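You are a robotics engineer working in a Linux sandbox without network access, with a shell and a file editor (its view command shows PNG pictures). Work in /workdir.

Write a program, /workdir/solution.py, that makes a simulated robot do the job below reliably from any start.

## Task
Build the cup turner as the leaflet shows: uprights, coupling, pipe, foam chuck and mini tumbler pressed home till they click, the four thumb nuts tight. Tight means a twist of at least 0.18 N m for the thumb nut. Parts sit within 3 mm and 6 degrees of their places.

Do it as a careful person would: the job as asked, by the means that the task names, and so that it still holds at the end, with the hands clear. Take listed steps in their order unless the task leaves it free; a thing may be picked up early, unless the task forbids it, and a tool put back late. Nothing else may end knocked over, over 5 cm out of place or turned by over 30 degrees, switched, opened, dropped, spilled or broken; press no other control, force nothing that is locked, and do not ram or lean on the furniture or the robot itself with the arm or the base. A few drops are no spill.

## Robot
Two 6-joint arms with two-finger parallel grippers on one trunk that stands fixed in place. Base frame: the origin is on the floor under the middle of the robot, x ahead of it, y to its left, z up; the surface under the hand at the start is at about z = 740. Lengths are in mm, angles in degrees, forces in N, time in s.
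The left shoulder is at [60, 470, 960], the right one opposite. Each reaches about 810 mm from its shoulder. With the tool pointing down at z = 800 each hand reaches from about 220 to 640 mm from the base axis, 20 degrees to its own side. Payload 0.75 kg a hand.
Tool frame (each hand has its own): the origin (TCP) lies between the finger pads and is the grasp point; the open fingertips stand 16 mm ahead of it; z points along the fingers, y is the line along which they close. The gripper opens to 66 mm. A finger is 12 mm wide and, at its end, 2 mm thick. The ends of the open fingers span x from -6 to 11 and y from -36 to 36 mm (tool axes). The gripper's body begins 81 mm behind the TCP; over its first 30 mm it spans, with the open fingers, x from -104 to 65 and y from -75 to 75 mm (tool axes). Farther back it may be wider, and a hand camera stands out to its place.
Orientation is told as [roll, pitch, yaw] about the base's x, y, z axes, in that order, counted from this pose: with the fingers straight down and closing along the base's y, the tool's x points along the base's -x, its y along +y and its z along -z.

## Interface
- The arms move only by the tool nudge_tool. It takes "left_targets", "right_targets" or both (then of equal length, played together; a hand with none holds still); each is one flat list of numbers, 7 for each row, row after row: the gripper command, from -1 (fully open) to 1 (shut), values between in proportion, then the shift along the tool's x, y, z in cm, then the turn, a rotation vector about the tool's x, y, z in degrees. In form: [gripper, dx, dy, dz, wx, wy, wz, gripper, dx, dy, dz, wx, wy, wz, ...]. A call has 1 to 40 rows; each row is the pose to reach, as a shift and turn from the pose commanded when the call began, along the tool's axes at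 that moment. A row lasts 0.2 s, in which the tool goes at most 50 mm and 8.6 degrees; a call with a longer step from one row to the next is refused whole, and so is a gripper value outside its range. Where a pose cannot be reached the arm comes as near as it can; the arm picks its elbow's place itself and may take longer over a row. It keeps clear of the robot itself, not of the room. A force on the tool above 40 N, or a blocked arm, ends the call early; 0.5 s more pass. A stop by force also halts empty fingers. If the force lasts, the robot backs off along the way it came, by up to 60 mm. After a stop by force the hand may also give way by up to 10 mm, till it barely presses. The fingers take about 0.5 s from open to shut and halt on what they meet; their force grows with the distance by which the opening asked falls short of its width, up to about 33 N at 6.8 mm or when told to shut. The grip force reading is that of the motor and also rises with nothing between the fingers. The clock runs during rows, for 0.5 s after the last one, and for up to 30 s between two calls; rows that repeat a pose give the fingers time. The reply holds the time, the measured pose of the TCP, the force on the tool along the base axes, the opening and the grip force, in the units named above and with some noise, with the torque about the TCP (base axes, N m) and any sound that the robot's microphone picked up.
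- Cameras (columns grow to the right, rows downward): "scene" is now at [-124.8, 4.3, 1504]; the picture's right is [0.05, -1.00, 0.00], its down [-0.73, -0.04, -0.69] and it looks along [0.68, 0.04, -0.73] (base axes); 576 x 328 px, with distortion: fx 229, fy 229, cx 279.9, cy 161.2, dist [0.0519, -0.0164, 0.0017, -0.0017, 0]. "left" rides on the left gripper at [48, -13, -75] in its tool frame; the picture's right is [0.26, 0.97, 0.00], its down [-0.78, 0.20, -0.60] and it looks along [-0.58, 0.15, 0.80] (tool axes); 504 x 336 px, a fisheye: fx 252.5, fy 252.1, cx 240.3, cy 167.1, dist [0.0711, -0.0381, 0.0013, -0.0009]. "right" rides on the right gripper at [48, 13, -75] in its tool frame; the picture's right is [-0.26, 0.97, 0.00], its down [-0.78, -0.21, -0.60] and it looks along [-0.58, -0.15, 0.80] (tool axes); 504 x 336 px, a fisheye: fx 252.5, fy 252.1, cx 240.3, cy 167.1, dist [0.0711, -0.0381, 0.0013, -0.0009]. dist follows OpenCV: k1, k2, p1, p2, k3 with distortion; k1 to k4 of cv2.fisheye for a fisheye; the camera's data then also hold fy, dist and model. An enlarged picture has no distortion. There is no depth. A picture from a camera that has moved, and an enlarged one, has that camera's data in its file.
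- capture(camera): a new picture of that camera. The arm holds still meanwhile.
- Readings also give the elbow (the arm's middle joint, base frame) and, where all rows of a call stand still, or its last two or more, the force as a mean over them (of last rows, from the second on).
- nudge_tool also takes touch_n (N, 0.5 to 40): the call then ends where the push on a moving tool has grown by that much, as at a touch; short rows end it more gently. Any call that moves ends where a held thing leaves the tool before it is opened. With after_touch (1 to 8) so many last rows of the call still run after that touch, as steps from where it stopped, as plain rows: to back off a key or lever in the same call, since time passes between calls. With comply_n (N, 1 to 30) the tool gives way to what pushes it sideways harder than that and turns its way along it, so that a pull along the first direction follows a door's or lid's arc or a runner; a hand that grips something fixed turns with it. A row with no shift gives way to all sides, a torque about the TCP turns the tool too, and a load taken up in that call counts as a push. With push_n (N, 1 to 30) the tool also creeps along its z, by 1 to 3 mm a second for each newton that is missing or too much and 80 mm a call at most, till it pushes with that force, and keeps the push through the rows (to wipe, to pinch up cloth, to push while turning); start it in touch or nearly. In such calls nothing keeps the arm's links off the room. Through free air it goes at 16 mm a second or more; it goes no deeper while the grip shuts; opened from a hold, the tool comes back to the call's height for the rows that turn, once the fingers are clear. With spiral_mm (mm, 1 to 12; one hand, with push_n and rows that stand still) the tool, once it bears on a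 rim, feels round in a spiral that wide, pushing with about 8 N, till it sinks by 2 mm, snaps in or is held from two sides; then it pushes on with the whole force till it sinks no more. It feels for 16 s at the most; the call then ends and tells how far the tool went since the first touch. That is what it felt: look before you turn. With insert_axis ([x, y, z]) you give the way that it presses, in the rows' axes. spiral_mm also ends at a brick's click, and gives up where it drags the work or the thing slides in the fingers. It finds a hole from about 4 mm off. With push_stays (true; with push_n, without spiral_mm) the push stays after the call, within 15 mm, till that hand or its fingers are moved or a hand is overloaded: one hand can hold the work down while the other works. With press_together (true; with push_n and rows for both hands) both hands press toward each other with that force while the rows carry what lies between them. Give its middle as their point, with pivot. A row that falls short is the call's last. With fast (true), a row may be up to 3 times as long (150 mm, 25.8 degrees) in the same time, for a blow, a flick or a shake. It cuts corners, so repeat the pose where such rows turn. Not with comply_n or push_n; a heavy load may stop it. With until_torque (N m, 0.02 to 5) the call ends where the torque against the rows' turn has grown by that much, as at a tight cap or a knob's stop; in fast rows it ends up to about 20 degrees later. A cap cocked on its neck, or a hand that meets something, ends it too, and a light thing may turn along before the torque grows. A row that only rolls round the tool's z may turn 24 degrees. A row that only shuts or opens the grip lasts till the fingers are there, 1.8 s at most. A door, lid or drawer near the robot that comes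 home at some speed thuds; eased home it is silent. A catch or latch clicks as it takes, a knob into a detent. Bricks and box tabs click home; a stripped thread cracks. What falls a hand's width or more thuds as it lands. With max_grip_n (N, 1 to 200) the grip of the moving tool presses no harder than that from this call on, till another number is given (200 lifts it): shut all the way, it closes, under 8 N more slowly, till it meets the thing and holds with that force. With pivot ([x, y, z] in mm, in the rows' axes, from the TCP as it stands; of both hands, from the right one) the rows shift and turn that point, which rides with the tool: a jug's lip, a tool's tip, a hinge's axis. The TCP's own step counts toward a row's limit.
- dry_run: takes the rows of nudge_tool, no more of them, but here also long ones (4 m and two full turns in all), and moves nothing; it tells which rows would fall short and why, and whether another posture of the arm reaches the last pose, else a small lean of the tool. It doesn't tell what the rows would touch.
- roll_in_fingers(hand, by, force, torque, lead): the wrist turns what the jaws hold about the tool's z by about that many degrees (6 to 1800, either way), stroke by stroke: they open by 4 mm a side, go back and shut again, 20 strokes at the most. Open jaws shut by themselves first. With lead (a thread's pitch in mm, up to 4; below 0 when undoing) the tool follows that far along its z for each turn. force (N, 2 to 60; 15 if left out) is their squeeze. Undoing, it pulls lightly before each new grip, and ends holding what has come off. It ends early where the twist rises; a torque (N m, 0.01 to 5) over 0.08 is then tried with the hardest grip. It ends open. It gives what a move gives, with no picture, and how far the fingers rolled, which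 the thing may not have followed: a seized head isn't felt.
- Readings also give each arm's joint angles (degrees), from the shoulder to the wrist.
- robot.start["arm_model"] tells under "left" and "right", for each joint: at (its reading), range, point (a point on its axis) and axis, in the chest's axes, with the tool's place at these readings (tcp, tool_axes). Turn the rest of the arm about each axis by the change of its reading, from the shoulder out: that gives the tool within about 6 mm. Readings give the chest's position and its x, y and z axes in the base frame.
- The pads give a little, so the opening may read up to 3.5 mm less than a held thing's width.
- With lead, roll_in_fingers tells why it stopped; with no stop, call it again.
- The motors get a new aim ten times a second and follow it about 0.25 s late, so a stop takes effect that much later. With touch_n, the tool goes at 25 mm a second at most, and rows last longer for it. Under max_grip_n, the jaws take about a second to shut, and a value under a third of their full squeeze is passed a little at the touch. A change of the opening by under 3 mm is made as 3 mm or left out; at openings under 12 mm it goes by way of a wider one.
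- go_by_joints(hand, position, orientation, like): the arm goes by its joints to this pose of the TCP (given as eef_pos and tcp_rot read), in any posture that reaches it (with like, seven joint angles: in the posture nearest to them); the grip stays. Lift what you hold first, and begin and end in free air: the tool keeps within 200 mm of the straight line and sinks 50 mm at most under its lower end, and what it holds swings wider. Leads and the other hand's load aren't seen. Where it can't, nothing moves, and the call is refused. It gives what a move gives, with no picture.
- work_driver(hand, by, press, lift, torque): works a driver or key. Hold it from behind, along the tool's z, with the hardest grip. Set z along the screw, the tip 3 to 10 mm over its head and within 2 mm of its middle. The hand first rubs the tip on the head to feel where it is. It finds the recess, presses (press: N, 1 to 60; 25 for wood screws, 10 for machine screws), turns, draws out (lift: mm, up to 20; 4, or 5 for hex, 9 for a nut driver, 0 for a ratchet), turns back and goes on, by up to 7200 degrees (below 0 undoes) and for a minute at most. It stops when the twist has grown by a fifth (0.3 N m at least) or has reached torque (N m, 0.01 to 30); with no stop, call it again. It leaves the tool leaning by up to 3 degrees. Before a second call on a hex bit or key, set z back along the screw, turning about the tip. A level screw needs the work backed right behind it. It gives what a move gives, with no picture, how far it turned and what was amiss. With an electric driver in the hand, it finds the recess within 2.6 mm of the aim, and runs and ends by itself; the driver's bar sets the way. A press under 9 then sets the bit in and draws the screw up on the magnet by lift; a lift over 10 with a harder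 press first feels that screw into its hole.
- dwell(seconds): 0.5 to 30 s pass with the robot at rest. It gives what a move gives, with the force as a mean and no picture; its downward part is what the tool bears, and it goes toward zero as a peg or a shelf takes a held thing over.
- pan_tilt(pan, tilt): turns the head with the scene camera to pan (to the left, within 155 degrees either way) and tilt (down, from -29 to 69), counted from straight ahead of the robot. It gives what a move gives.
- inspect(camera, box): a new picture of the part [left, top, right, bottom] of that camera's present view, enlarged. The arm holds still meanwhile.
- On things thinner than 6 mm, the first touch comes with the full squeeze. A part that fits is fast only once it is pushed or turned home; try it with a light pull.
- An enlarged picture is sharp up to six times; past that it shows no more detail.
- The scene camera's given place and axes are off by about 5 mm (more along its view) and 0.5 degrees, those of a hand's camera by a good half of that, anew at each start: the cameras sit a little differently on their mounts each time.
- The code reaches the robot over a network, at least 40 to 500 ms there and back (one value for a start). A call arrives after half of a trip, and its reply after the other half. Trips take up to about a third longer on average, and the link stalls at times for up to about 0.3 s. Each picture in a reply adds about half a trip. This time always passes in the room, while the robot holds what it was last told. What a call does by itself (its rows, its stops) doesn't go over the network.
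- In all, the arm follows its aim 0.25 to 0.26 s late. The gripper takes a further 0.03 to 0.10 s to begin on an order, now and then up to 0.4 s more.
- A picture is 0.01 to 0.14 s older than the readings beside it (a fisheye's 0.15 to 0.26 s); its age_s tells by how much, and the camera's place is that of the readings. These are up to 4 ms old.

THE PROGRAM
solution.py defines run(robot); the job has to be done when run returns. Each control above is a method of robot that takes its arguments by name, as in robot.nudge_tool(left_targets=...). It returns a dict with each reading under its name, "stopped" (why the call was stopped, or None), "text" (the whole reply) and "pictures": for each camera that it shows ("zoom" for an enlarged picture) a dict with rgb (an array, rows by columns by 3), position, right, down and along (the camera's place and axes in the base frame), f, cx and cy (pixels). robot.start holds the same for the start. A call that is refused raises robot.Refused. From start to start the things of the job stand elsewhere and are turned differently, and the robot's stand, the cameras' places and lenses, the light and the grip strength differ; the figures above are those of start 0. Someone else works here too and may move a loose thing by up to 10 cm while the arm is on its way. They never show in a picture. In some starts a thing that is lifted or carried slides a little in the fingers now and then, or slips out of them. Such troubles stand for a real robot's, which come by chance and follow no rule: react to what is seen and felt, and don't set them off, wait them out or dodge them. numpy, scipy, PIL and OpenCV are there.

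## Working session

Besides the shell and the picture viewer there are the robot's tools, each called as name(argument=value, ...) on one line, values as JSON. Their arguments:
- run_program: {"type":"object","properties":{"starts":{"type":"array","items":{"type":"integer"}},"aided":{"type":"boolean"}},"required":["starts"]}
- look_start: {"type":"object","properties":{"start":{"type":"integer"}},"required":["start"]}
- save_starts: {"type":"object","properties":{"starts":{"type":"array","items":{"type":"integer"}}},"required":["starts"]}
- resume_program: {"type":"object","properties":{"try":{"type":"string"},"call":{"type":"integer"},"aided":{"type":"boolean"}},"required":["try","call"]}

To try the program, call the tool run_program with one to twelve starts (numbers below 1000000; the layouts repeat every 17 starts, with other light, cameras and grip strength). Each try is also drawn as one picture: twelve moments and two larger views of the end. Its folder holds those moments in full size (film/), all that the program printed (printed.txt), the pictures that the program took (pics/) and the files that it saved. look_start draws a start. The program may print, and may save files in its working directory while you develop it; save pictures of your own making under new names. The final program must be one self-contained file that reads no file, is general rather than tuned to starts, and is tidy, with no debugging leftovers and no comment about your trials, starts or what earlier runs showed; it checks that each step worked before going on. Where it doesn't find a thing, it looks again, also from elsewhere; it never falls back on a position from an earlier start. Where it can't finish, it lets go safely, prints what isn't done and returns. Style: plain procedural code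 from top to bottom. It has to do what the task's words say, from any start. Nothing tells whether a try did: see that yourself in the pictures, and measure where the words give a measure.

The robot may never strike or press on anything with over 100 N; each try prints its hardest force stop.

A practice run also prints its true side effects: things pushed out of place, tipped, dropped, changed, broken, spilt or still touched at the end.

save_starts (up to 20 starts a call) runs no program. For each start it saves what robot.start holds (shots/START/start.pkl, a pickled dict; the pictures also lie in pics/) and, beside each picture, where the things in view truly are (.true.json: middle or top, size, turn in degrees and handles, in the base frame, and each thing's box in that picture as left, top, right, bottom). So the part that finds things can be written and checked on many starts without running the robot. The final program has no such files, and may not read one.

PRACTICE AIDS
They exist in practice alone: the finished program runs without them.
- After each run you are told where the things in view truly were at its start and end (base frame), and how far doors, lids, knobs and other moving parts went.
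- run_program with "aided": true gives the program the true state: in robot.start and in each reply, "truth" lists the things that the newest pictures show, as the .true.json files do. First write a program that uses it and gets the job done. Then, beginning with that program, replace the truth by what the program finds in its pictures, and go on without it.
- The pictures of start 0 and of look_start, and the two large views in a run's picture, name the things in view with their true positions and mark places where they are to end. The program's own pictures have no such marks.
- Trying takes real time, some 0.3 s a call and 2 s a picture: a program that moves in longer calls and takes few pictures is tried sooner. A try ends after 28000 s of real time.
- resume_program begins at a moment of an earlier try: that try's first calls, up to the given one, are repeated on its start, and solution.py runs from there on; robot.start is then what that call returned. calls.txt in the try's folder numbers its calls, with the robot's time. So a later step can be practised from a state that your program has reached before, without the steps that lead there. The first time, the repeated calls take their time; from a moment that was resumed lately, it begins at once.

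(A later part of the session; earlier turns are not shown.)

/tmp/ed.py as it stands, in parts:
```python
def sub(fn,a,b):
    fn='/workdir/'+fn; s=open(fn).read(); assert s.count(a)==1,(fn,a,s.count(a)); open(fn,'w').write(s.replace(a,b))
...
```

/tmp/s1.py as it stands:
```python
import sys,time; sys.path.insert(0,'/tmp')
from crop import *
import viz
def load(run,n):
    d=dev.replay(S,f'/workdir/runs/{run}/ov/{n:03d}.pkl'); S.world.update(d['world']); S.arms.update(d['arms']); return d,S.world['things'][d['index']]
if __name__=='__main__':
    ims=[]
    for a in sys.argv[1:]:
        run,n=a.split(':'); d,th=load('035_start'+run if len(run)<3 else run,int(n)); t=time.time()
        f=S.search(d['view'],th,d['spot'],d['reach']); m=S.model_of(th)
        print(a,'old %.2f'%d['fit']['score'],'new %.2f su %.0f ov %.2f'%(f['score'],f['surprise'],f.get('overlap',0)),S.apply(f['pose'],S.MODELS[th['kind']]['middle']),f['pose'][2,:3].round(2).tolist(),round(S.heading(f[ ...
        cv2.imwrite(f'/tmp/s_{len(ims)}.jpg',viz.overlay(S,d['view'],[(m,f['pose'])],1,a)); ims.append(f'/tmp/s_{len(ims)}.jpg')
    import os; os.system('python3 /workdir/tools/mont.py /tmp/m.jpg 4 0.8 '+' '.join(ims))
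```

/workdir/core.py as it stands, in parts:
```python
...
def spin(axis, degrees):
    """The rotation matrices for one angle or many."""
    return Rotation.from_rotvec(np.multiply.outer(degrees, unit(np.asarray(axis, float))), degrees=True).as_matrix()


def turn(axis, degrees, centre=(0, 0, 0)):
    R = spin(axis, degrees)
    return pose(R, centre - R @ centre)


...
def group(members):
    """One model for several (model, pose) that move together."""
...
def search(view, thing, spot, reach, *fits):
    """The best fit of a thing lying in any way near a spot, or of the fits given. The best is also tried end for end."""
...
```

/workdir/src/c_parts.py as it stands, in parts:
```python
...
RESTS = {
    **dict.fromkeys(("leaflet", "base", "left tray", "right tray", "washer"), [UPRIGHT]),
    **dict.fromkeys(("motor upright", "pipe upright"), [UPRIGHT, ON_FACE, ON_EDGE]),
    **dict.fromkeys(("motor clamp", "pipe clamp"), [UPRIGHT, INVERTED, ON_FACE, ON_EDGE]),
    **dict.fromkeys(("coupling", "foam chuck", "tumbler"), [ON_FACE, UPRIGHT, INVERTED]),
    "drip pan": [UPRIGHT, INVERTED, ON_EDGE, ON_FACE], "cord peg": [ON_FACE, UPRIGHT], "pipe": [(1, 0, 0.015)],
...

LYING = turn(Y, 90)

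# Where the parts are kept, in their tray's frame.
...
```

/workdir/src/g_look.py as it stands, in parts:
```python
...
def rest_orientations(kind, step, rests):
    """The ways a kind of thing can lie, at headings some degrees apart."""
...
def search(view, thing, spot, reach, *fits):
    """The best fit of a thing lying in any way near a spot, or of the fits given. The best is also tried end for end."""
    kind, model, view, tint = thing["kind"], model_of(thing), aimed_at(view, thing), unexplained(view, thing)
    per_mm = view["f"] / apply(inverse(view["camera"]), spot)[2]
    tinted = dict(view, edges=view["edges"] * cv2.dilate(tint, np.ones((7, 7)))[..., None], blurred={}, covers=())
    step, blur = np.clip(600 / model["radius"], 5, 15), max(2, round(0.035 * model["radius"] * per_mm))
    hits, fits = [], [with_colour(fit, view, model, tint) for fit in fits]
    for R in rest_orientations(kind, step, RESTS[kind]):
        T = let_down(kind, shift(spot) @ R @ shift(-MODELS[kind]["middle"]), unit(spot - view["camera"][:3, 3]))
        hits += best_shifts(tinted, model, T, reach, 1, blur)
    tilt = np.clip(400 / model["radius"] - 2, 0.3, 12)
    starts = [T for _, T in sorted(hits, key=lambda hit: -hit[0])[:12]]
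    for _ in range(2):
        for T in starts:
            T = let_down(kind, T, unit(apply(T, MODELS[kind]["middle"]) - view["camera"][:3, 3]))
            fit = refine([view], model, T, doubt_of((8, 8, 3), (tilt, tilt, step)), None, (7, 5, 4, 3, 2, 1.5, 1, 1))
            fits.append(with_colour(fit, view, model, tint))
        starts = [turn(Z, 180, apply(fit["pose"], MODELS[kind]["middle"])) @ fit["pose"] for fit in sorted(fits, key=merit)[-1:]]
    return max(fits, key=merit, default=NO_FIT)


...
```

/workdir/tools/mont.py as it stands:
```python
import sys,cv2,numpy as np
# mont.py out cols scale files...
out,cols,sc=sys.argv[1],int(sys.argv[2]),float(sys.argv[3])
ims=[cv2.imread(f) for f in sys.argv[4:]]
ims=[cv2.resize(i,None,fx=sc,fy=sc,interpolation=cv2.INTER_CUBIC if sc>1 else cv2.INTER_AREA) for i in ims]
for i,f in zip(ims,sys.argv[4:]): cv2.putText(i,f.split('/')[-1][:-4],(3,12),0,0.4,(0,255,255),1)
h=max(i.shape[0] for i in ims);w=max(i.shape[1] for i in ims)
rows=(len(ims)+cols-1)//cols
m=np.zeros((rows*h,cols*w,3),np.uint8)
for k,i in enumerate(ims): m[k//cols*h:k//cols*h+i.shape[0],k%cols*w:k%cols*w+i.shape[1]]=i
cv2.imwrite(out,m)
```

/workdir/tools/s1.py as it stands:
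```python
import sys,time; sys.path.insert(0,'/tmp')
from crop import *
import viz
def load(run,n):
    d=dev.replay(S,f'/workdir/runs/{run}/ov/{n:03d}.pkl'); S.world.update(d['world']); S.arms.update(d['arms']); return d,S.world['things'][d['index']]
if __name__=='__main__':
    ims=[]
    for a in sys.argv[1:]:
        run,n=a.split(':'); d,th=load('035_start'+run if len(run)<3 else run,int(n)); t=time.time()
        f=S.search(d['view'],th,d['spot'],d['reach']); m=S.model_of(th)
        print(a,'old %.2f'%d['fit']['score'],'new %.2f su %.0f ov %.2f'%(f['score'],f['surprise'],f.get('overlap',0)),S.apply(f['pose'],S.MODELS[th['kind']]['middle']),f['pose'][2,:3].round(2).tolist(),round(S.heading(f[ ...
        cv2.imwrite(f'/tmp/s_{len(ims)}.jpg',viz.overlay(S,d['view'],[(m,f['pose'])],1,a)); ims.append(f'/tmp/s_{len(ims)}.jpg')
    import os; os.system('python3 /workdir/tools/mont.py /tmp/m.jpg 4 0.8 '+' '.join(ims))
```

View /tmp/m.jpg

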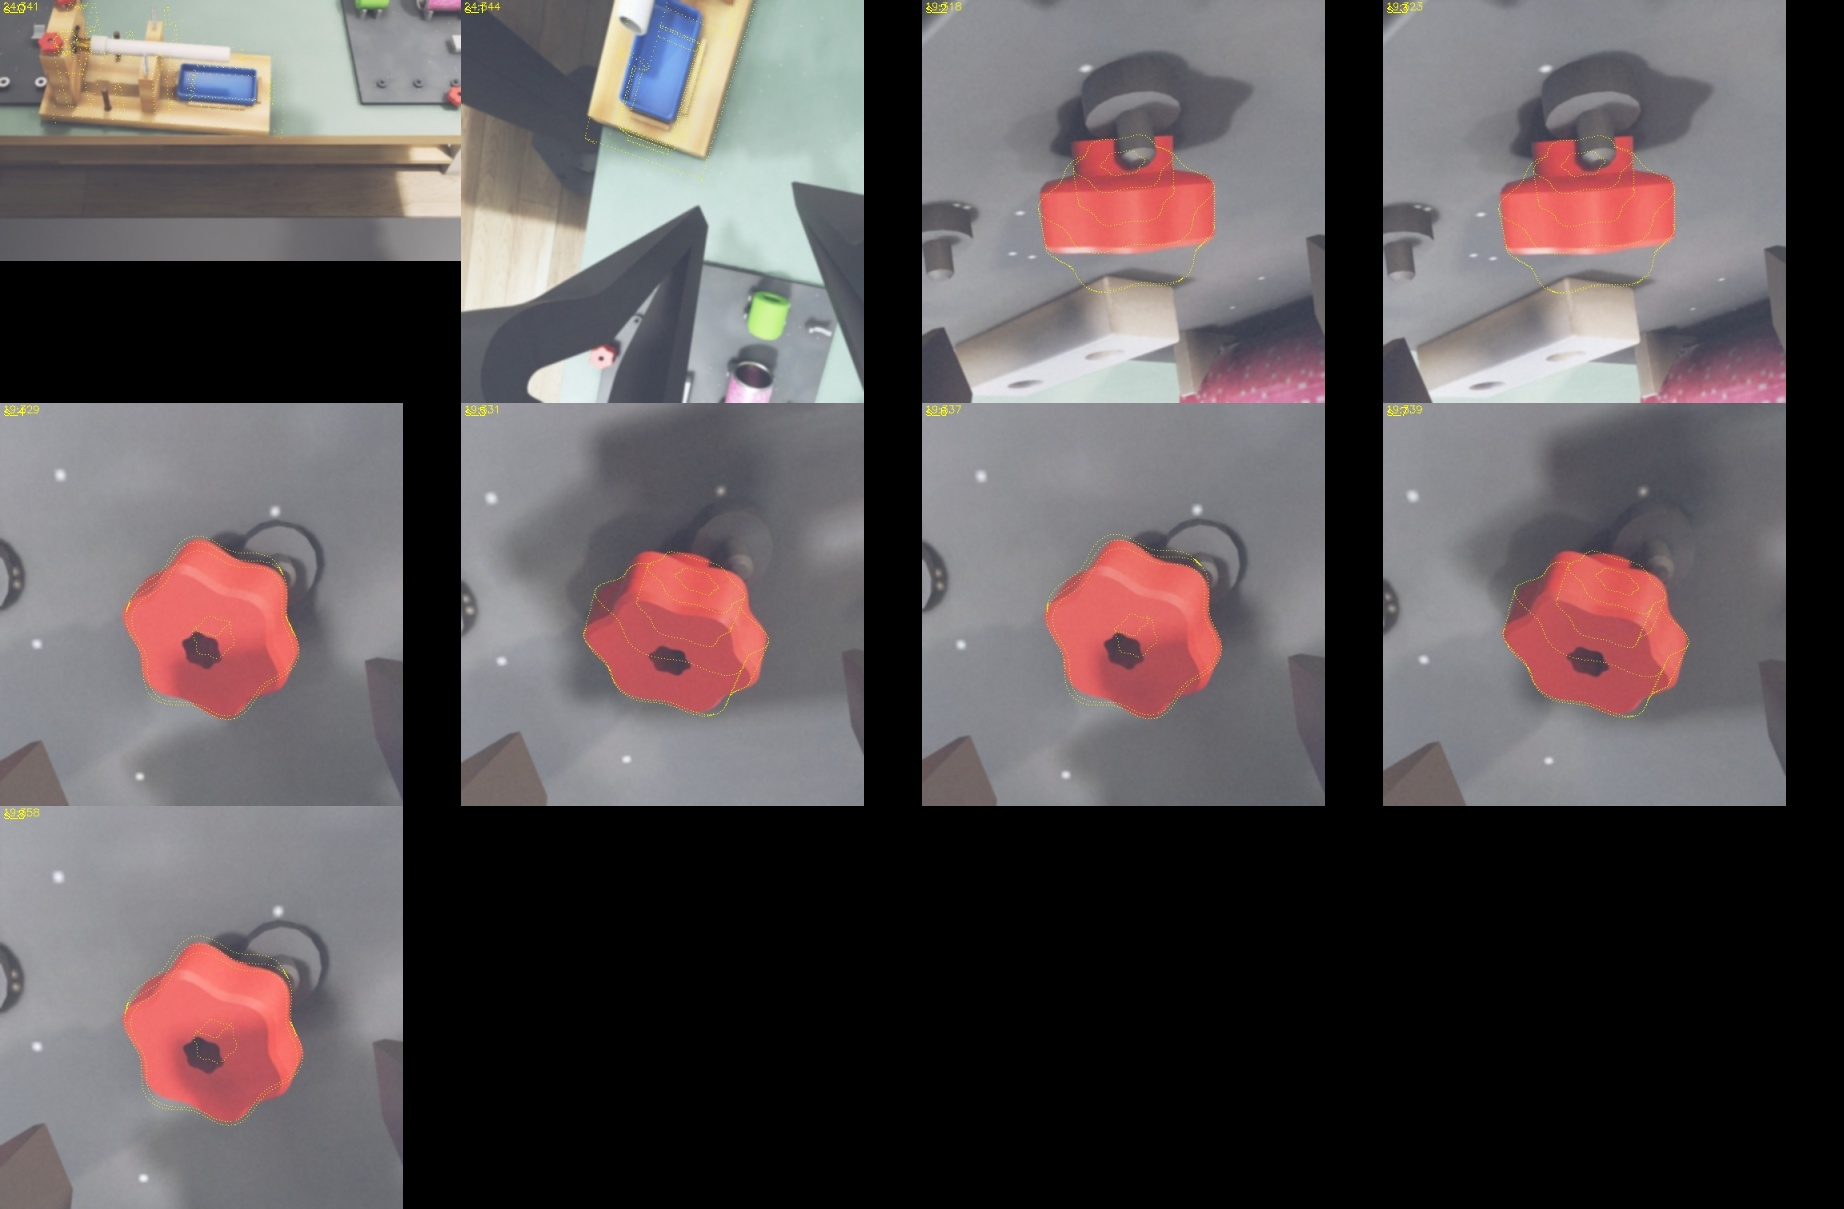

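```bash
cd /workdir; echo $PYTHONPATH; cat /tmp/ed.py; grep -h "search thumb nut" runs/03[345]_start*/log.txt | grep -v scene | wc -l; for r in runs/03[45]_start*; do echo $r $(grep "search thumb nut" $r/log.txt | grep -v scene | awk '{if ($12>0.3) printf "%s(%s) ", $3, $9}'); done; cat tools/viz.py | head -40
```

```text
def sub(fn,a,b):
    fn='/workdir/'+fn; s=open(fn).read(); assert s.count(a)==1,(fn,a,s.count(a)); open(fn,'w').write(s.replace(a,b))
def cut(fn,a,b,new):
    """replace from marker a up to (not including) marker b (None = end)"""
    fn='/workdir/'+fn; s=open(fn).read(); i=s.index(a); j=len(s) if b is None else s.index(b,i+1); open(fn,'w').write(s[:i]+new+s[j:])
36
runs/034_start19
runs/034_start22
runs/034_start24
runs/034_start30
runs/035_start19 #174(0.75) #212(0.81) #296(0.79) #318(0.18) #323(0.17) #327(0.55) #329(0.31) #331(0.17) #335(0.52) #337(0.31) #339(0.23) #343(0.52) #344(0.26) #345(0.23) #346(0.28) #347(0.36) #348(0.00) #349(0.00) #350(0.26) #351(0.18) #352(0.14) #353(0.13) #354(0.02) #355(0.00) #356(0.00) #358(0.29)
runs/035_start22
runs/035_start24 #208(0.83) #254(0.81) #412(0.08) #418(0.07) #423(0.77) #431(0.80)
runs/035_start38 #207(0.81) #251(0.84) #421(0.85) #472(0.82)
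import cv2,numpy as np
def bright(view,scale=1):
    im=(255*(np.clip(view['rgb'][:,:,::-1],0,255)/255.)**0.75).astype(np.uint8)
    return cv2.resize(im,None,fx=scale,fy=scale,interpolation=cv2.INTER_CUBIC) if scale!=1 else np.ascontiguousarray(im)
def overlay(S,view,items,scale=1,label=''):
    im=bright(view,scale)
    cols=[(0,255,255),(255,0,255),(255,255,0),(0,255,0),(0,128,255)]
    for n,it in enumerate(items):
        m,T=it[:2]; cov=it[2] if len(it)>2 else ()
        k=S.visible_edges(view,m,T,1200)
        for p in S.project(view,S.apply(T,m['points'][k])):
            x,y=np.round((p+.5)*scale-.5).astype(int)
            if 0<=y<im.shape[0] and 0<=x<im.shape[1]: im[y,x]=cols[n%5]
    for i,l in enumerate(label.split('\n')): cv2.putText(im,l,(3,12+14*i),0,0.42,(0,255,255),1)
    return im
def mont(ims,cols,fn='/tmp/m.png'):
    h=max(i.shape[0] for i in ims);w=max(i.shape[1] for i in ims)
    m=np.zeros(((len(ims)+cols-1)//cols*h,cols*w,3),np.uint8)
    for k,i in enumerate(ims): m[k//cols*h:k//cols*h+i.shape[0],k%cols*w:k%cols*w+i.shape[1]]=i
    cv2.imwrite(fn,m)
```

```bash
cd /workdir; cat > /tmp/e.py <<'E'
import sys; sys.path.insert(0,'/tmp')
from ed import *
sub('src/c_parts.py','''LYING = turn(Y, 90)
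''','''# Thumb nuts that have come off their pins also lean on them, or on the tray's rim, at any angle.
LEANS = {"thumb nut": [tuple(spin(axis, tilt) @ Z) for tilt in (14, 28, 44, 64, 90, 155) for axis in (X, Y)]}

LYING = turn(Y, 90)
''')
sub('src/g_look.py','rest_orientations(kind, step, RESTS[kind]):\n        T = let_down','rest_orientations(kind, step, RESTS[kind] + LEANS.get(kind, [])):\n        T = let_down')
E
python3 /tmp/e.py; ./build.sh; python3 /tmp/s1.py 19:318 19:323 19:329 19:331 19:337 19:339 19:358 19:327 19:347 19:321 19:174 24:208
```

```text
19:318 old 0.18 new 0.36 su 1 ov 0.44 [ 338.2 -242.7  758.9] [0.33, 0.05, 0.94] 112 spot [ 335.4 -240.5  762.6] 15 5.3s
19:323 old 0.17 new 0.41 su 0 ov 0.45 [ 332.2 -238.3  759.6] [0.47, -0.03, 0.88] 128 spot [ 335.1 -240.4  762.7] 15 5.5s
19:329 old 0.31 new 0.72 su 0 ov 0.65 [ 331.1 -236.5  759.4] [0.44, -0.06, 0.9] 133 spot [ 331.2 -237.8  759.1] 15 4.6s
19:331 old 0.17 new 0.65 su 1 ov 0.62 [ 331.5 -236.5  759.5] [0.17, -0.41, 0.9] -166 spot [ 332.2 -237.8  759. ] 15 5.9s
19:337 old 0.31 new 0.72 su 1 ov 0.66 [ 331.2 -236.5  759.6] [0.16, -0.41, 0.9] -166 spot [ 331.5 -237.8  759.1] 15 6.1s
19:339 old 0.23 new 0.65 su 1 ov 0.62 [ 331.7 -236.8  759.4] [0.17, -0.41, 0.9] -166 spot [ 332.6 -237.9  758.5] 15 7.0s
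19:358 old 0.29 new 0.73 su 1 ov 0.63 [ 331.1 -236.5  759.6] [0.17, -0.41, 0.9] -166 spot [ 331.5 -237.9  758.9] 15 7.2s
19:327 old 0.55 new 0.72 su 1 ov 0.66 [ 330.5 -236.6  757.6] [0.17, -0.41, 0.9] -166 spot [ 331.  -236.9  755.2] 23.940983961441816 8.6s
19:347 old 0.36 new 0.75 su 2 ov 0.66 [ 330.5 -237.8  758.1] [-0.27, -0.35, 0.9] -110 spot [ 328.  -239.9  755.2] 23.940983961441816 7.6s
19:321 old 0.40 new 0.62 su 0 ov 0.71 [ 332.1 -237.4  758.8] [0.45, -0.06, 0.89] 133 spot [ 337.  -239.9  755.2] 23.940983961441816 4.0s
19:174 old 0.75 new 0.71 su 0 ov 0.54 [ 324.1 -171.4  762.2] [0.0, -0.0, 1.0] 0 spot [ 324.4 -171.5  762.2] 15 6.1s
24:208 old 0.83 new 0.82 su 0 ov 0.84 [ 396.1 -241.4  756.8] [-0.0, 0.01, 1.0] -130 spot [ 395.9 -242.4  754.8] 15 6.1s
```

View /tmp/m.jpg

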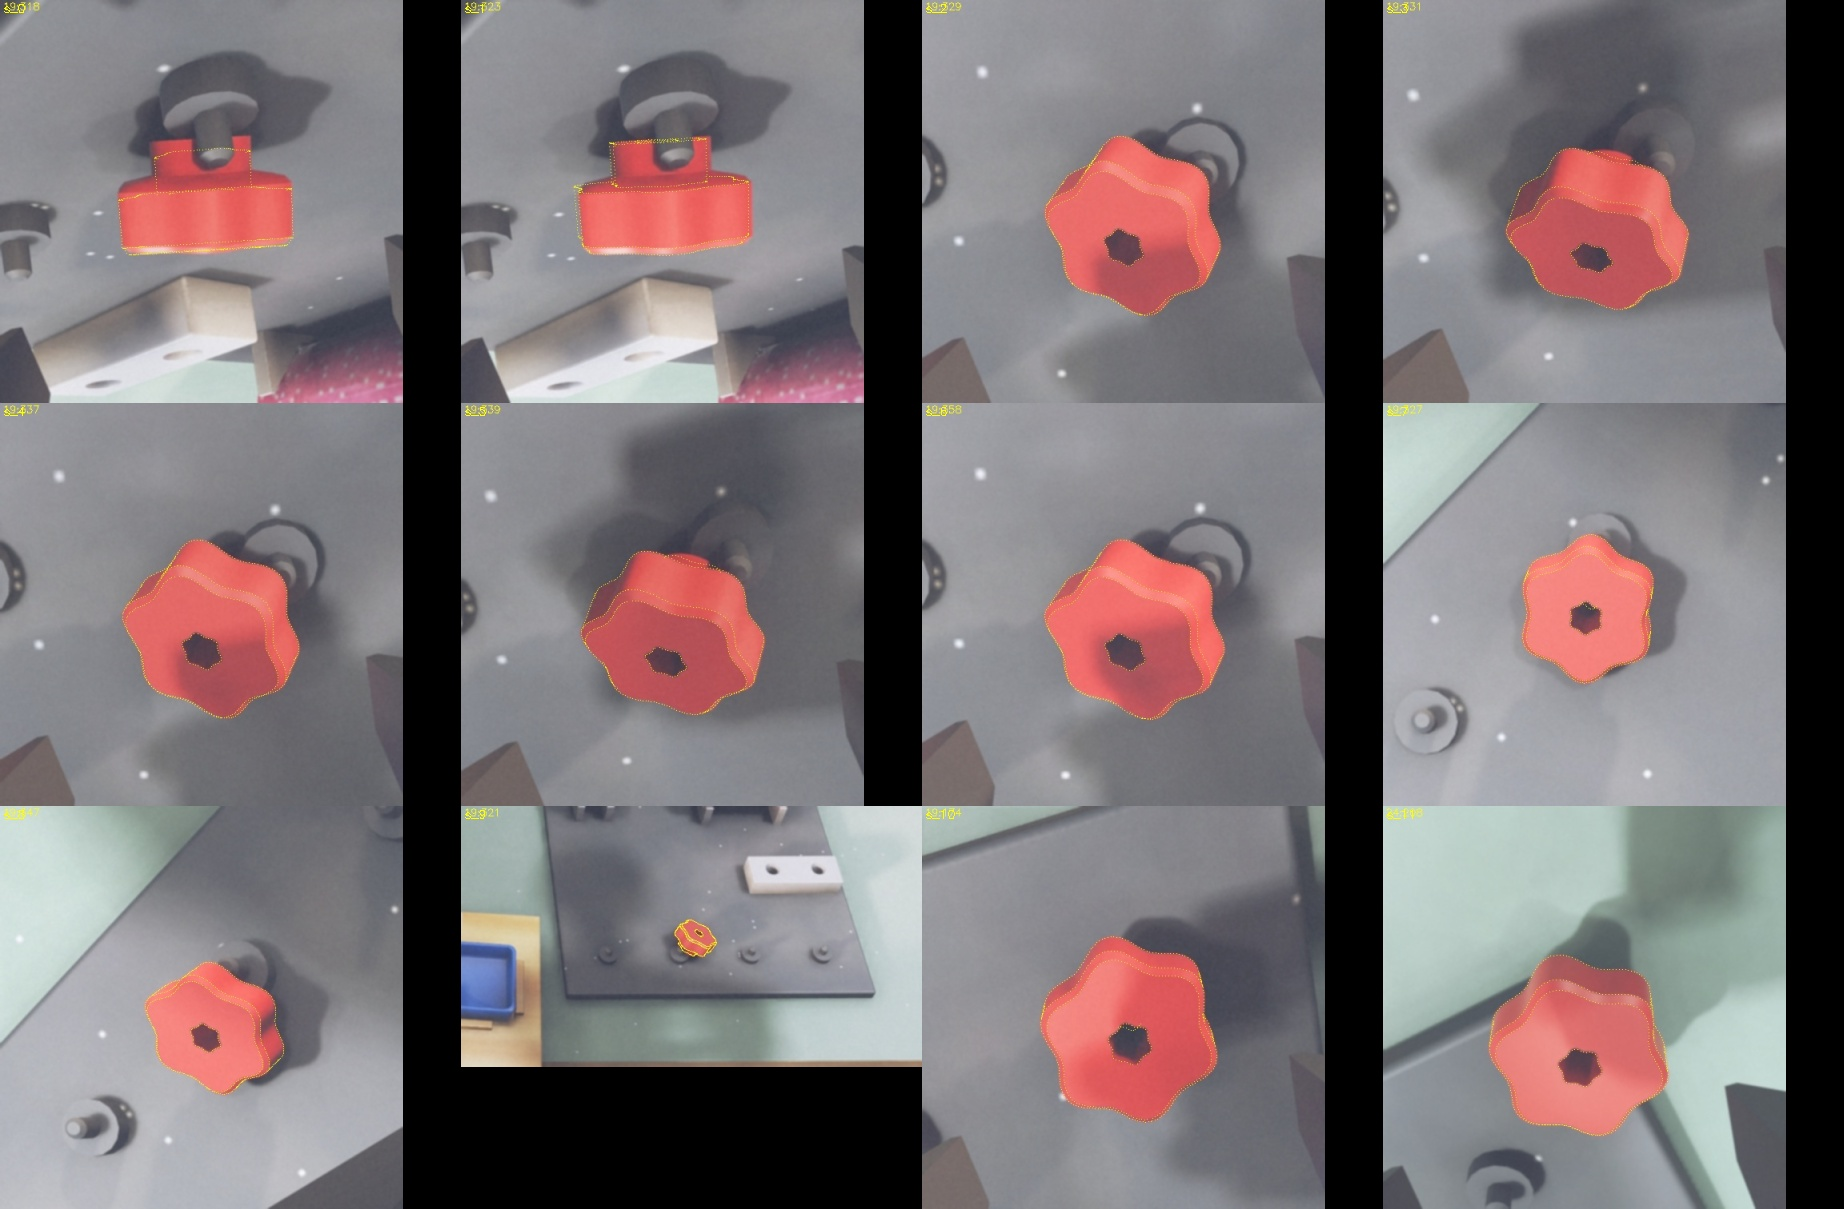

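```bash
cd /workdir; python3 - <<'E'
import re,glob,collections
D=collections.defaultdict(list)
for f in sorted(glob.glob('runs/03[45]_start*/log.txt')):
    mode=None; cur=[]
    for l in open(f):
        m=re.search(r'PLAN (.*) (left|right) w \S+ (firm)? (seat|stop|air|here)',l)
        hit=re.search(r'#(\d+) ([a-z ]+?) (left|right)(\+scene)? sc (\S+)',l)
        if hit and mode and hit.group(2)==mode[0]: cur.append((float(hit.group(5)),hit.group(1))); continue
        if cur: D[mode].append('%.2f'%max(cur)[0]+('(%s:%s)'%(f[7:8]+f[14:16],max(cur)[1]) if max(cur)[0]<0.4 else '')); cur=[]
        if m: mode=(m.group(1),m.group(4))
        if 'work_in' in l or 'PRINT' in l or 'SEAT' in l: mode=None
for k in sorted(D): print(k,' '.join(sorted(D[k])))
E
```

```text
('cord peg', 'air') 0.47 0.47 0.53 0.54 0.59 0.62 0.72 0.75
('cord peg', 'here') 0.54 0.67 0.67 0.71 0.73 0.75 0.76 0.77 0.78 0.78 0.79 0.79
('cord peg', 'seat') 0.45 0.46 0.48 0.49 0.52 0.53 0.53 0.54 0.54 0.55 0.55 0.55 0.56 0.58 0.64 0.66 0.66 0.68 0.69 0.74 0.76 0.78 0.79 0.83 0.83
('coupling', 'here') 0.48 0.53 0.54
('coupling', 'seat') 0.51 0.54 0.59 0.61 0.62 0.63 0.65 0.66
('drip pan', 'here') 0.51 0.51 0.52 0.54 0.59 0.63
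('drip pan', 'seat') 0.38(519:98) 0.39(519:87) 0.40 0.40 0.41 0.43 0.47 0.49 0.49 0.50 0.50 0.51
('foam chuck', 'here') 0.02(519:371) 0.02(519:393) 0.07(519:388) 0.07(538:518) 0.11(538:485) 0.13(524:440) 0.13(538:551) 0.16(519:383) 0.71 0.75
('motor', 'here') 0.08(522:249) 0.09(522:289) 0.10(522:169) 0.12(522:209) 0.47 0.55 0.58 0.70
('motor', 'seat') 0.53 0.53 0.55 0.55 0.56 0.63 0.65
('motor clamp', 'here') 0.86 0.92 0.93
('motor clamp', 'seat') 0.55 0.64 0.64 0.65 0.65 0.65 0.68 0.70 0.71
('motor upright', 'here') 0.02(524:119) 0.02(524:129) 0.02(524:139) 0.44 0.45 0.56 0.61 0.63 0.63 0.73 0.74 0.74
('motor upright', 'seat') 0.50 0.50 0.52 0.52 0.53 0.53 0.58 0.60
('motor upright', 'stop') 0.04(524:128) 0.08(524:137) 0.19(524:118) 0.41
('pipe', 'here') 0.83 0.86 0.88
('pipe', 'seat') 0.56 0.62 0.64 0.65 0.68 0.69 0.71
('pipe clamp', 'here') 0.75 0.76 0.76
('pipe clamp', 'seat') 0.53 0.60 0.64 0.67 0.68
('pipe upright', 'here') 0.61 0.62 0.62 0.68
('pipe upright', 'seat') 0.45 0.53 0.54 0.56 0.60 0.60 0.64 0.66
('thumb nut', 'here') 0.05(524:417) 0.12(519:322) 0.13(524:411) 0.14(519:317) 0.16(519:338) 0.17(519:330) 0.25(519:336) 0.26(519:357) 0.27(519:328) 0.52 0.63 0.64 0.64 0.65 0.65 0.65 0.66 0.66 0.66 0.66 0.67 0.68 0.68 0.68 0.69 0.70 0.72 0.73 0.74 0.74 0.74 0.74 0.74 0.74 0.75 0.76 0.76 0.76 0.77 0.77 0.78 0.79 0.80 0.81 0.81 0.81 0.81 0.81 0.82 0.82 0.83 0.84 0.85
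('thumb nut', 'seat') 0.23(519:362) 0.26(519:370) 0.29(519:366) 0.45 0.47 0.48 0.49 0.49 0.52 0.52 0.52 0.52 0.53 0.53 0.54 0.54 0.54 0.54 0.54 0.55 0.55 0.55 0.56 0.56 0.57 0.57 0.58 0.58 0.59 0.60 0.60 0.61 0.61 0.61 0.61 0.62 0.62 0.63 0.63 0.64 0.65 0.65 0.66 0.66 0.68 0.69 0.69 0.70 0.70
('thumb nut', 'stop') 0.56 0.57 0.60 0.64 0.64 0.64 0.66 0.67 0.67 0.70 0.71
('tumbler', 'here') 0.08(524:556) 0.08(524:575) 0.13(524:528) 0.15(538:631) 0.20(519:395) 0.20(538:601) 0.20(538:647) 0.63 0.68 0.76
('tumbler', 'seat') 0.51 0.53 0.54 0.54
('washer', 'here') 0.49 0.51 0.51 0.52 0.57 0.58 0.61 0.62 0.62 0.62 0.64 0.64
('washer', 'seat') 0.50 0.52 0.52 0.55 0.57 0.57 0.57 0.57 0.57 0.57 0.59 0.60 0.60 0.60 0.60 0.60 0.60 0.61 0.62 0.63 0.66 0.67
```

```bash
cd /workdir; grep -n -A45 "=== SEAT 3" runs/035_start24/log.txt | cut -c1-200
```

```text
182:[137 290s] === SEAT 3 motor upright
183-[137 290s] station [427.4  14.4 739.4] base [427.4  14.4 739.4] -91
184-[137 290s] PLAN motor upright left w 6  here tcp [603.1 550.7 767.3] z [-0.0, -0.0, -1.0] x [-0.03, 1.0, -0.0] 2.3s
185-[140 302s]   #104 motor upright left sc 0.56 su 0 [-0.3 -1.2  1.3 -0.2  0.2 -0.4] 0.2s
186-[140 302s]   #105 search motor upright left sc 0.41 su 1 ov 0.16 [643.7 516.3 757.5] up [1.0, -0.0, -0.01] 1.1s
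187-[141 306s]   settle 1 [-0.4  0.  -1.5 -0.1  0.1 -0.2]
188-[143 309s]   settle 1 [ 0.7 -0.   0.3 -0.1 -0.3  0.1]
189-[144 311s]   shut tcp [603.  550.  768.2] F [6.1 0.6 0.1] M [-0.12, 0.09, 0.05] w 4.4 g 33.0
190-[145 313s] PLAN motor upright left w 6  stop tcp [500.5 473.8 766.7] z [-0.0, 0.0, -1.0] x [-0.0, -1.0, -0.0] 3.9s
191-[147 323s]   #106 motor upright left sc 0.20 su 2 [ 0.2  0.2 -0.6 -0.3  0.1  0.8] 0.3s
192-[147 323s]   #107 motor upright left sc 0.39 su 6 [  0.1   0.1 -11.7  -0.7  -0.3  -0.6] 0.3s
193-[147 323s]   #108 motor upright left sc 0.41 su 2 [ -0.1  -0.3 -15.6  -4.1  -0.3  -0.5] 0.4s
194-[149 328s]   settle 2 [-0.5 -0.  -0.1  0.1  0.  -0. ]
195-[152 333s] PLAN motor upright left w 6  here tcp [420.3 465.1 764.7] z [-0.0, 0.71, -0.71] x [-0.0, -0.71, -0.71] 2.6s
196-[154 339s]   #109 motor upright left sc 0.44 su 2 [-0.9 -0.5  1.4 -0.9 -0.3  1.2] 0.3s
197-[154 339s]   #110 search motor upright left sc 0.32 su -10 ov 0.14 [459.4 507.5 756.2] up [1.0, -0.0, 0.01] 1.9s
198-[154 339s] PRINT Setback: the motor upright is not where it was.
199-[158 348s]   #111 left tray scene sc 0.94 su 3 [-0.9  0.2 -0.3 -0.1  0.1 -0. ] 0.3s
200-[159 348s]   #112 right tray scene sc 0.86 su 1 [-1.6 -0.1 -0.2  0.1  0.  -0.1] 0.2s
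201-[163 348s]   #113 search motor upright scene sc 0.64 su 0 ov 0.32 [461.2 508.4 755.8] up [1.0, 0.0, -0.0] 2.4s
202-[163 348s] station [427.4  14.4 739.4] base [427.4  14.4 739.4] -91
203-[163 348s] PLAN motor upright left w 6  here tcp [421.8 465.  765.7] z [-0.01, 0.71, -0.7] x [0.01, -0.7, -0.71] 1.7s
204-[165 361s]   #114 motor upright left sc 0.45 su 1 [-1.7 -1.2  0.9 -0.8 -0.3  0.3] 0.4s
205-[165 361s]   #115 search motor upright left sc 0.33 su 1 ov 0.14 [459.4 507.2 756.6] up [1.0, -0.0, 0.01] 1.8s
206-[166 366s]   settle 1 [ 0.6 -0.9  0.8 -0.2 -0.1 -0.1]
207-[168 369s]   settle 1 [ 0.7  0.3  0.4 -0.1 -0.1 -0. ]
208-[169 371s]   shut tcp [421.2 463.9 767.5] F [-0.7  0.2 -0.2] M [0.06, 0.1, 0.03] w 4.4 g 32.8
209-[170 373s] PLAN motor upright left w 6  stop tcp [490.  479.  856.5] z [0.35, 0.61, -0.71] x [0.35, 0.61, 0.71] 2.0s
210-[172 383s]   #116 motor upright left sc 0.02 su 1 [ 0.3  0.6 -0.2  0.6 -0.8 -0.1] 0.3s
211-[172 383s]   #117 motor upright left sc 0.03 su 0 [ 1.5  2.7 -1.   2.2 -1.6  0. ] 0.3s
212-[172 383s]   #118 motor upright left sc 0.19 su 14 [  1.4   2.2  18.6  36.3 -21.    0.1] 0.3s
213-[174 388s]   settle 2 [-0.6 -0.3  0.1  0.2  0.1  0.2]
214-[177 393s] PLAN motor upright left w 32 firm here tcp [461.8 506.8 823.9] z [-0.0, -0.0, -1.0] x [-0.87, 0.5, 0.0] 0.2s
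215-[179 398s]   #119 motor upright left sc 0.02 su 0 [ 0.1  0.3  0.   0.3 -0.3 -0.2] 0.5s
216-[179 398s]   #120 search motor upright left sc 0.07 su 0 ov 0.01 [481.  501.8 789.5] up [0.0, 1.0, -0.02] 2.4s
217-[179 398s] PRINT Setback: the motor upright is not where it was.
218-[183 407s]   #121 left tray scene sc 0.94 su 3 [-0.9  0.2 -0.3 -0.1  0.1 -0. ] 0.3s
219-[184 407s]   #122 right tray scene sc 0.87 su 1 [-1.6 -0.1 -0.2  0.1  0.  -0.1] 0.3s
220-[188 407s]   #123 search motor upright scene sc 0.80 su 0 ov 0.39 [576.7 573.3 754.9] up [1.0, 0.0, 0.0] 2.0s
221-[188 407s] station [427.4  14.4 739.4] base [427.4  14.4 739.4] -91
222-[188 407s] PLAN motor upright left w 6  here tcp [625.3 544.2 766. ] z [0.0, -0.0, -1.0] x [-0.97, -0.24, -0.0] 1.7s
223-[190 419s]   #124 motor upright left sc 0.74 su 1 [-2.3 -1.8  2.6  0.2 -0.2  0.4] 0.4s
224-[190 419s]   #125 search motor upright left sc 0.74 su 1 ov 0.50 [574.3 571.5 757.5] up [1.0, -0.0, 0.0] 2.0s
225-[192 426s]   settle 2 [-0.4  0.6 -0.9 -0.  -0.1  0. ]
226-[197 434s]   settle 4 [-0.6 -0.1  1.2 -0.2 -0.3  0.1]
227-[198 435s]   shut tcp [622.5 542.7 770. ] F [-0.2 -0.1 -0.2] M [-0.06, -0.1, -0.01] w 4.4 g 33.1
```

```bash
cd /workdir; grep -n -A22 "=== SEAT 5" runs/035_start22/log.txt | cut -c1-200; ls runs/035_start22/pics | sed -n '115,150p' | tr '\n' ' '; grep -n "inspect" runs/035_start22/calls.txt | sed -n '58,70p'
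```

```text
235:[193 349s] === SEAT 5 motor
236-[193 349s] station [407.4 102.9 739.9] base [407.4 102.9 739.9] -90
237-[193 349s] PLAN motor left w 22 firm here tcp [630.8 398.1 801.8] z [0.26, -0.0, -0.97] x [-0.97, 0.01, -0.26] 0.4s
238-[195 354s]   #130 motor left sc 0.58 su 3 [-0.4  1.2  1.7  0.2 -0.1  0.4] 0.3s
239-[196 356s]   settle 1 [-0.7 -0.8  0.1 -0.1  0.   0.1]
240-[197 357s]   settle 0 [ 0.4  0.2 -0.4  0.1 -0.1  0. ]
241-[198 358s]   shut tcp [630.7 399.1 803.2] F [2.3 0.2 0.3] M [0.09, 0.13, 0.02] w 21.3 g 33.2
242-[199 360s] PLAN motor left w 22 firm seat tcp [409.8 227.9 866.8] z [0.0, 0.0, -1.0] x [-1.0, -0.01, -0.0] 0.4s
243-[200 363s]   >> nudge_tool stopped in row 5 (left hand): the held thing left the tool; the commanded pose is now the measured one ['stopped in row 5 (left hand): the held thing left the tool; the 
244-[200 363s] PRINT Setback: the move was stopped: stopped in row 5 (left hand): the held thing left the tool; the commanded pose is now the measured one.
245-[205 370s]   #131 left tray scene sc 0.93 su 2 [-0.9  0.1 -0.1 -0.   0.1  0.1] 0.3s
246-[206 370s]   #132 right tray scene sc 0.87 su 0 [-1.   0.8  0.1 -0.   0.   0.2] 0.4s
247-[210 370s]   #133 search motor scene sc 0.19 su 2 ov 0.08 [408.5 363.3 772.9] up [0.99, 0.0, -0.15] 1.4s
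248-[211 370s]   #134 search motor scene sc 0.16 su 0 ov 0.27 [592.3 363.5 773.7] up [1.0, -0.0, 0.02] 1.3s
249-[212 370s]   #135 search motor scene sc 0.32 su 0 ov 0.08 [622.4 390.4 775.4] up [0.72, -0.02, -0.69] 1.2s
250-[213 370s]   #136 search motor scene sc 0.16 su 0 ov 0.20 [410.9 493.7 773.3] up [1.0, 0.0, -0.05] 1.4s
251-[214 370s]   #137 search motor scene sc 0.21 su 1 ov 0.31 [387.1 506.3 765.5] up [0.73, 0.05, -0.69] 1.2s
252-[215 370s]   #138 search motor scene sc 0.24 su 0 ov 0.28 [388.5 454.5 765.7] up [0.7, 0.03, -0.71] 1.1s
253-[218 385s]   #139 search motor left sc 0.00 su 0 ov 0.25 [634.  558.5 776.3] up [0.69, 0.0, -0.72] 0.9s
254-[219 385s]   #140 search motor left sc 0.00 su 0 ov 0.24 [644.9 504.5 785.9] up [1.0, 0.0, 0.0] 0.9s
255-[220 385s]   #141 search motor left sc 0.00 su 0 ov -0.06 [524.3 381.1 773.4] up [1.0, 0.0, 0.0] 1.1s
256-[221 385s]   #142 search motor left sc 0.00 su 0 ov 0.19 [481.2 352.  765.8] up [0.69, 0.0, -0.72] 1.1s
257-[222 385s]   #143 search motor left sc 0.26 su 2 ov 0.19 [641.9 375.4 781.9] up [0.79, -0.05, -0.6] 1.0s
187_zoom.json 187_zoom.png 201_zoom.json 201_zoom.png 207_zoom.json 207_zoom.png 208_zoom.json 208_zoom.png 214_zoom.json 214_zoom.png 215_zoom.json 215_zoom.png 229_zoom.json 229_zoom.png 240_zoom.json 240_zoom.png 241_zoom.json 241_zoom.png 242_zoom.json 242_zoom.png 243_zoom.json 243_zoom.png 244_zoom.json 244_zoom.png 245_zoom.json 245_zoom.png 246_zoom.json 246_zoom.png 247_zoom.json 247_zoom.png 248_zoom.json 248_zoom.png 249_zoom.json 249_zoom.png 250_zoom.json 250_zoom.png 181:181 333.5 s inspect
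182:182 334.4 s inspect
195:195 353.6 s inspect
205:205 370.2 s inspect
206:206 370.6 s inspect
207:207 371.1 s inspect
208:208 371.2 s inspect
209:209 371.4 s inspect
210:210 371.6 s inspect
211:211 373.2 s inspect
212:212 374.6 s inspect
213:213 376.0 s inspect
214:214 377.5 s inspect
```

```bash
cd /workdir/runs/035_start22/pics; python3 /workdir/tools/mont.py /tmp/m.jpg 3 1.0 242_zoom.png 243_zoom.png 244_zoom.png 240_zoom.png 241_zoom.png 245_zoom.png; python3 -c "
import cv2; print(cv2.imread('242_zoom.png').shape)"; cat 242_zoom.json
```

```text
(326, 576, 3)
{"position": [-127.6, 0.0, 1499.5], "right": [0.0009, -1.0, 0.0], "down": [-0.7656, -0.0007, -0.6434], "along": [0.6434, 0.0006, -0.7656], "f": 832.2, "cx": 662.5, "cy": 212.0, "age_s": 0.031}
```

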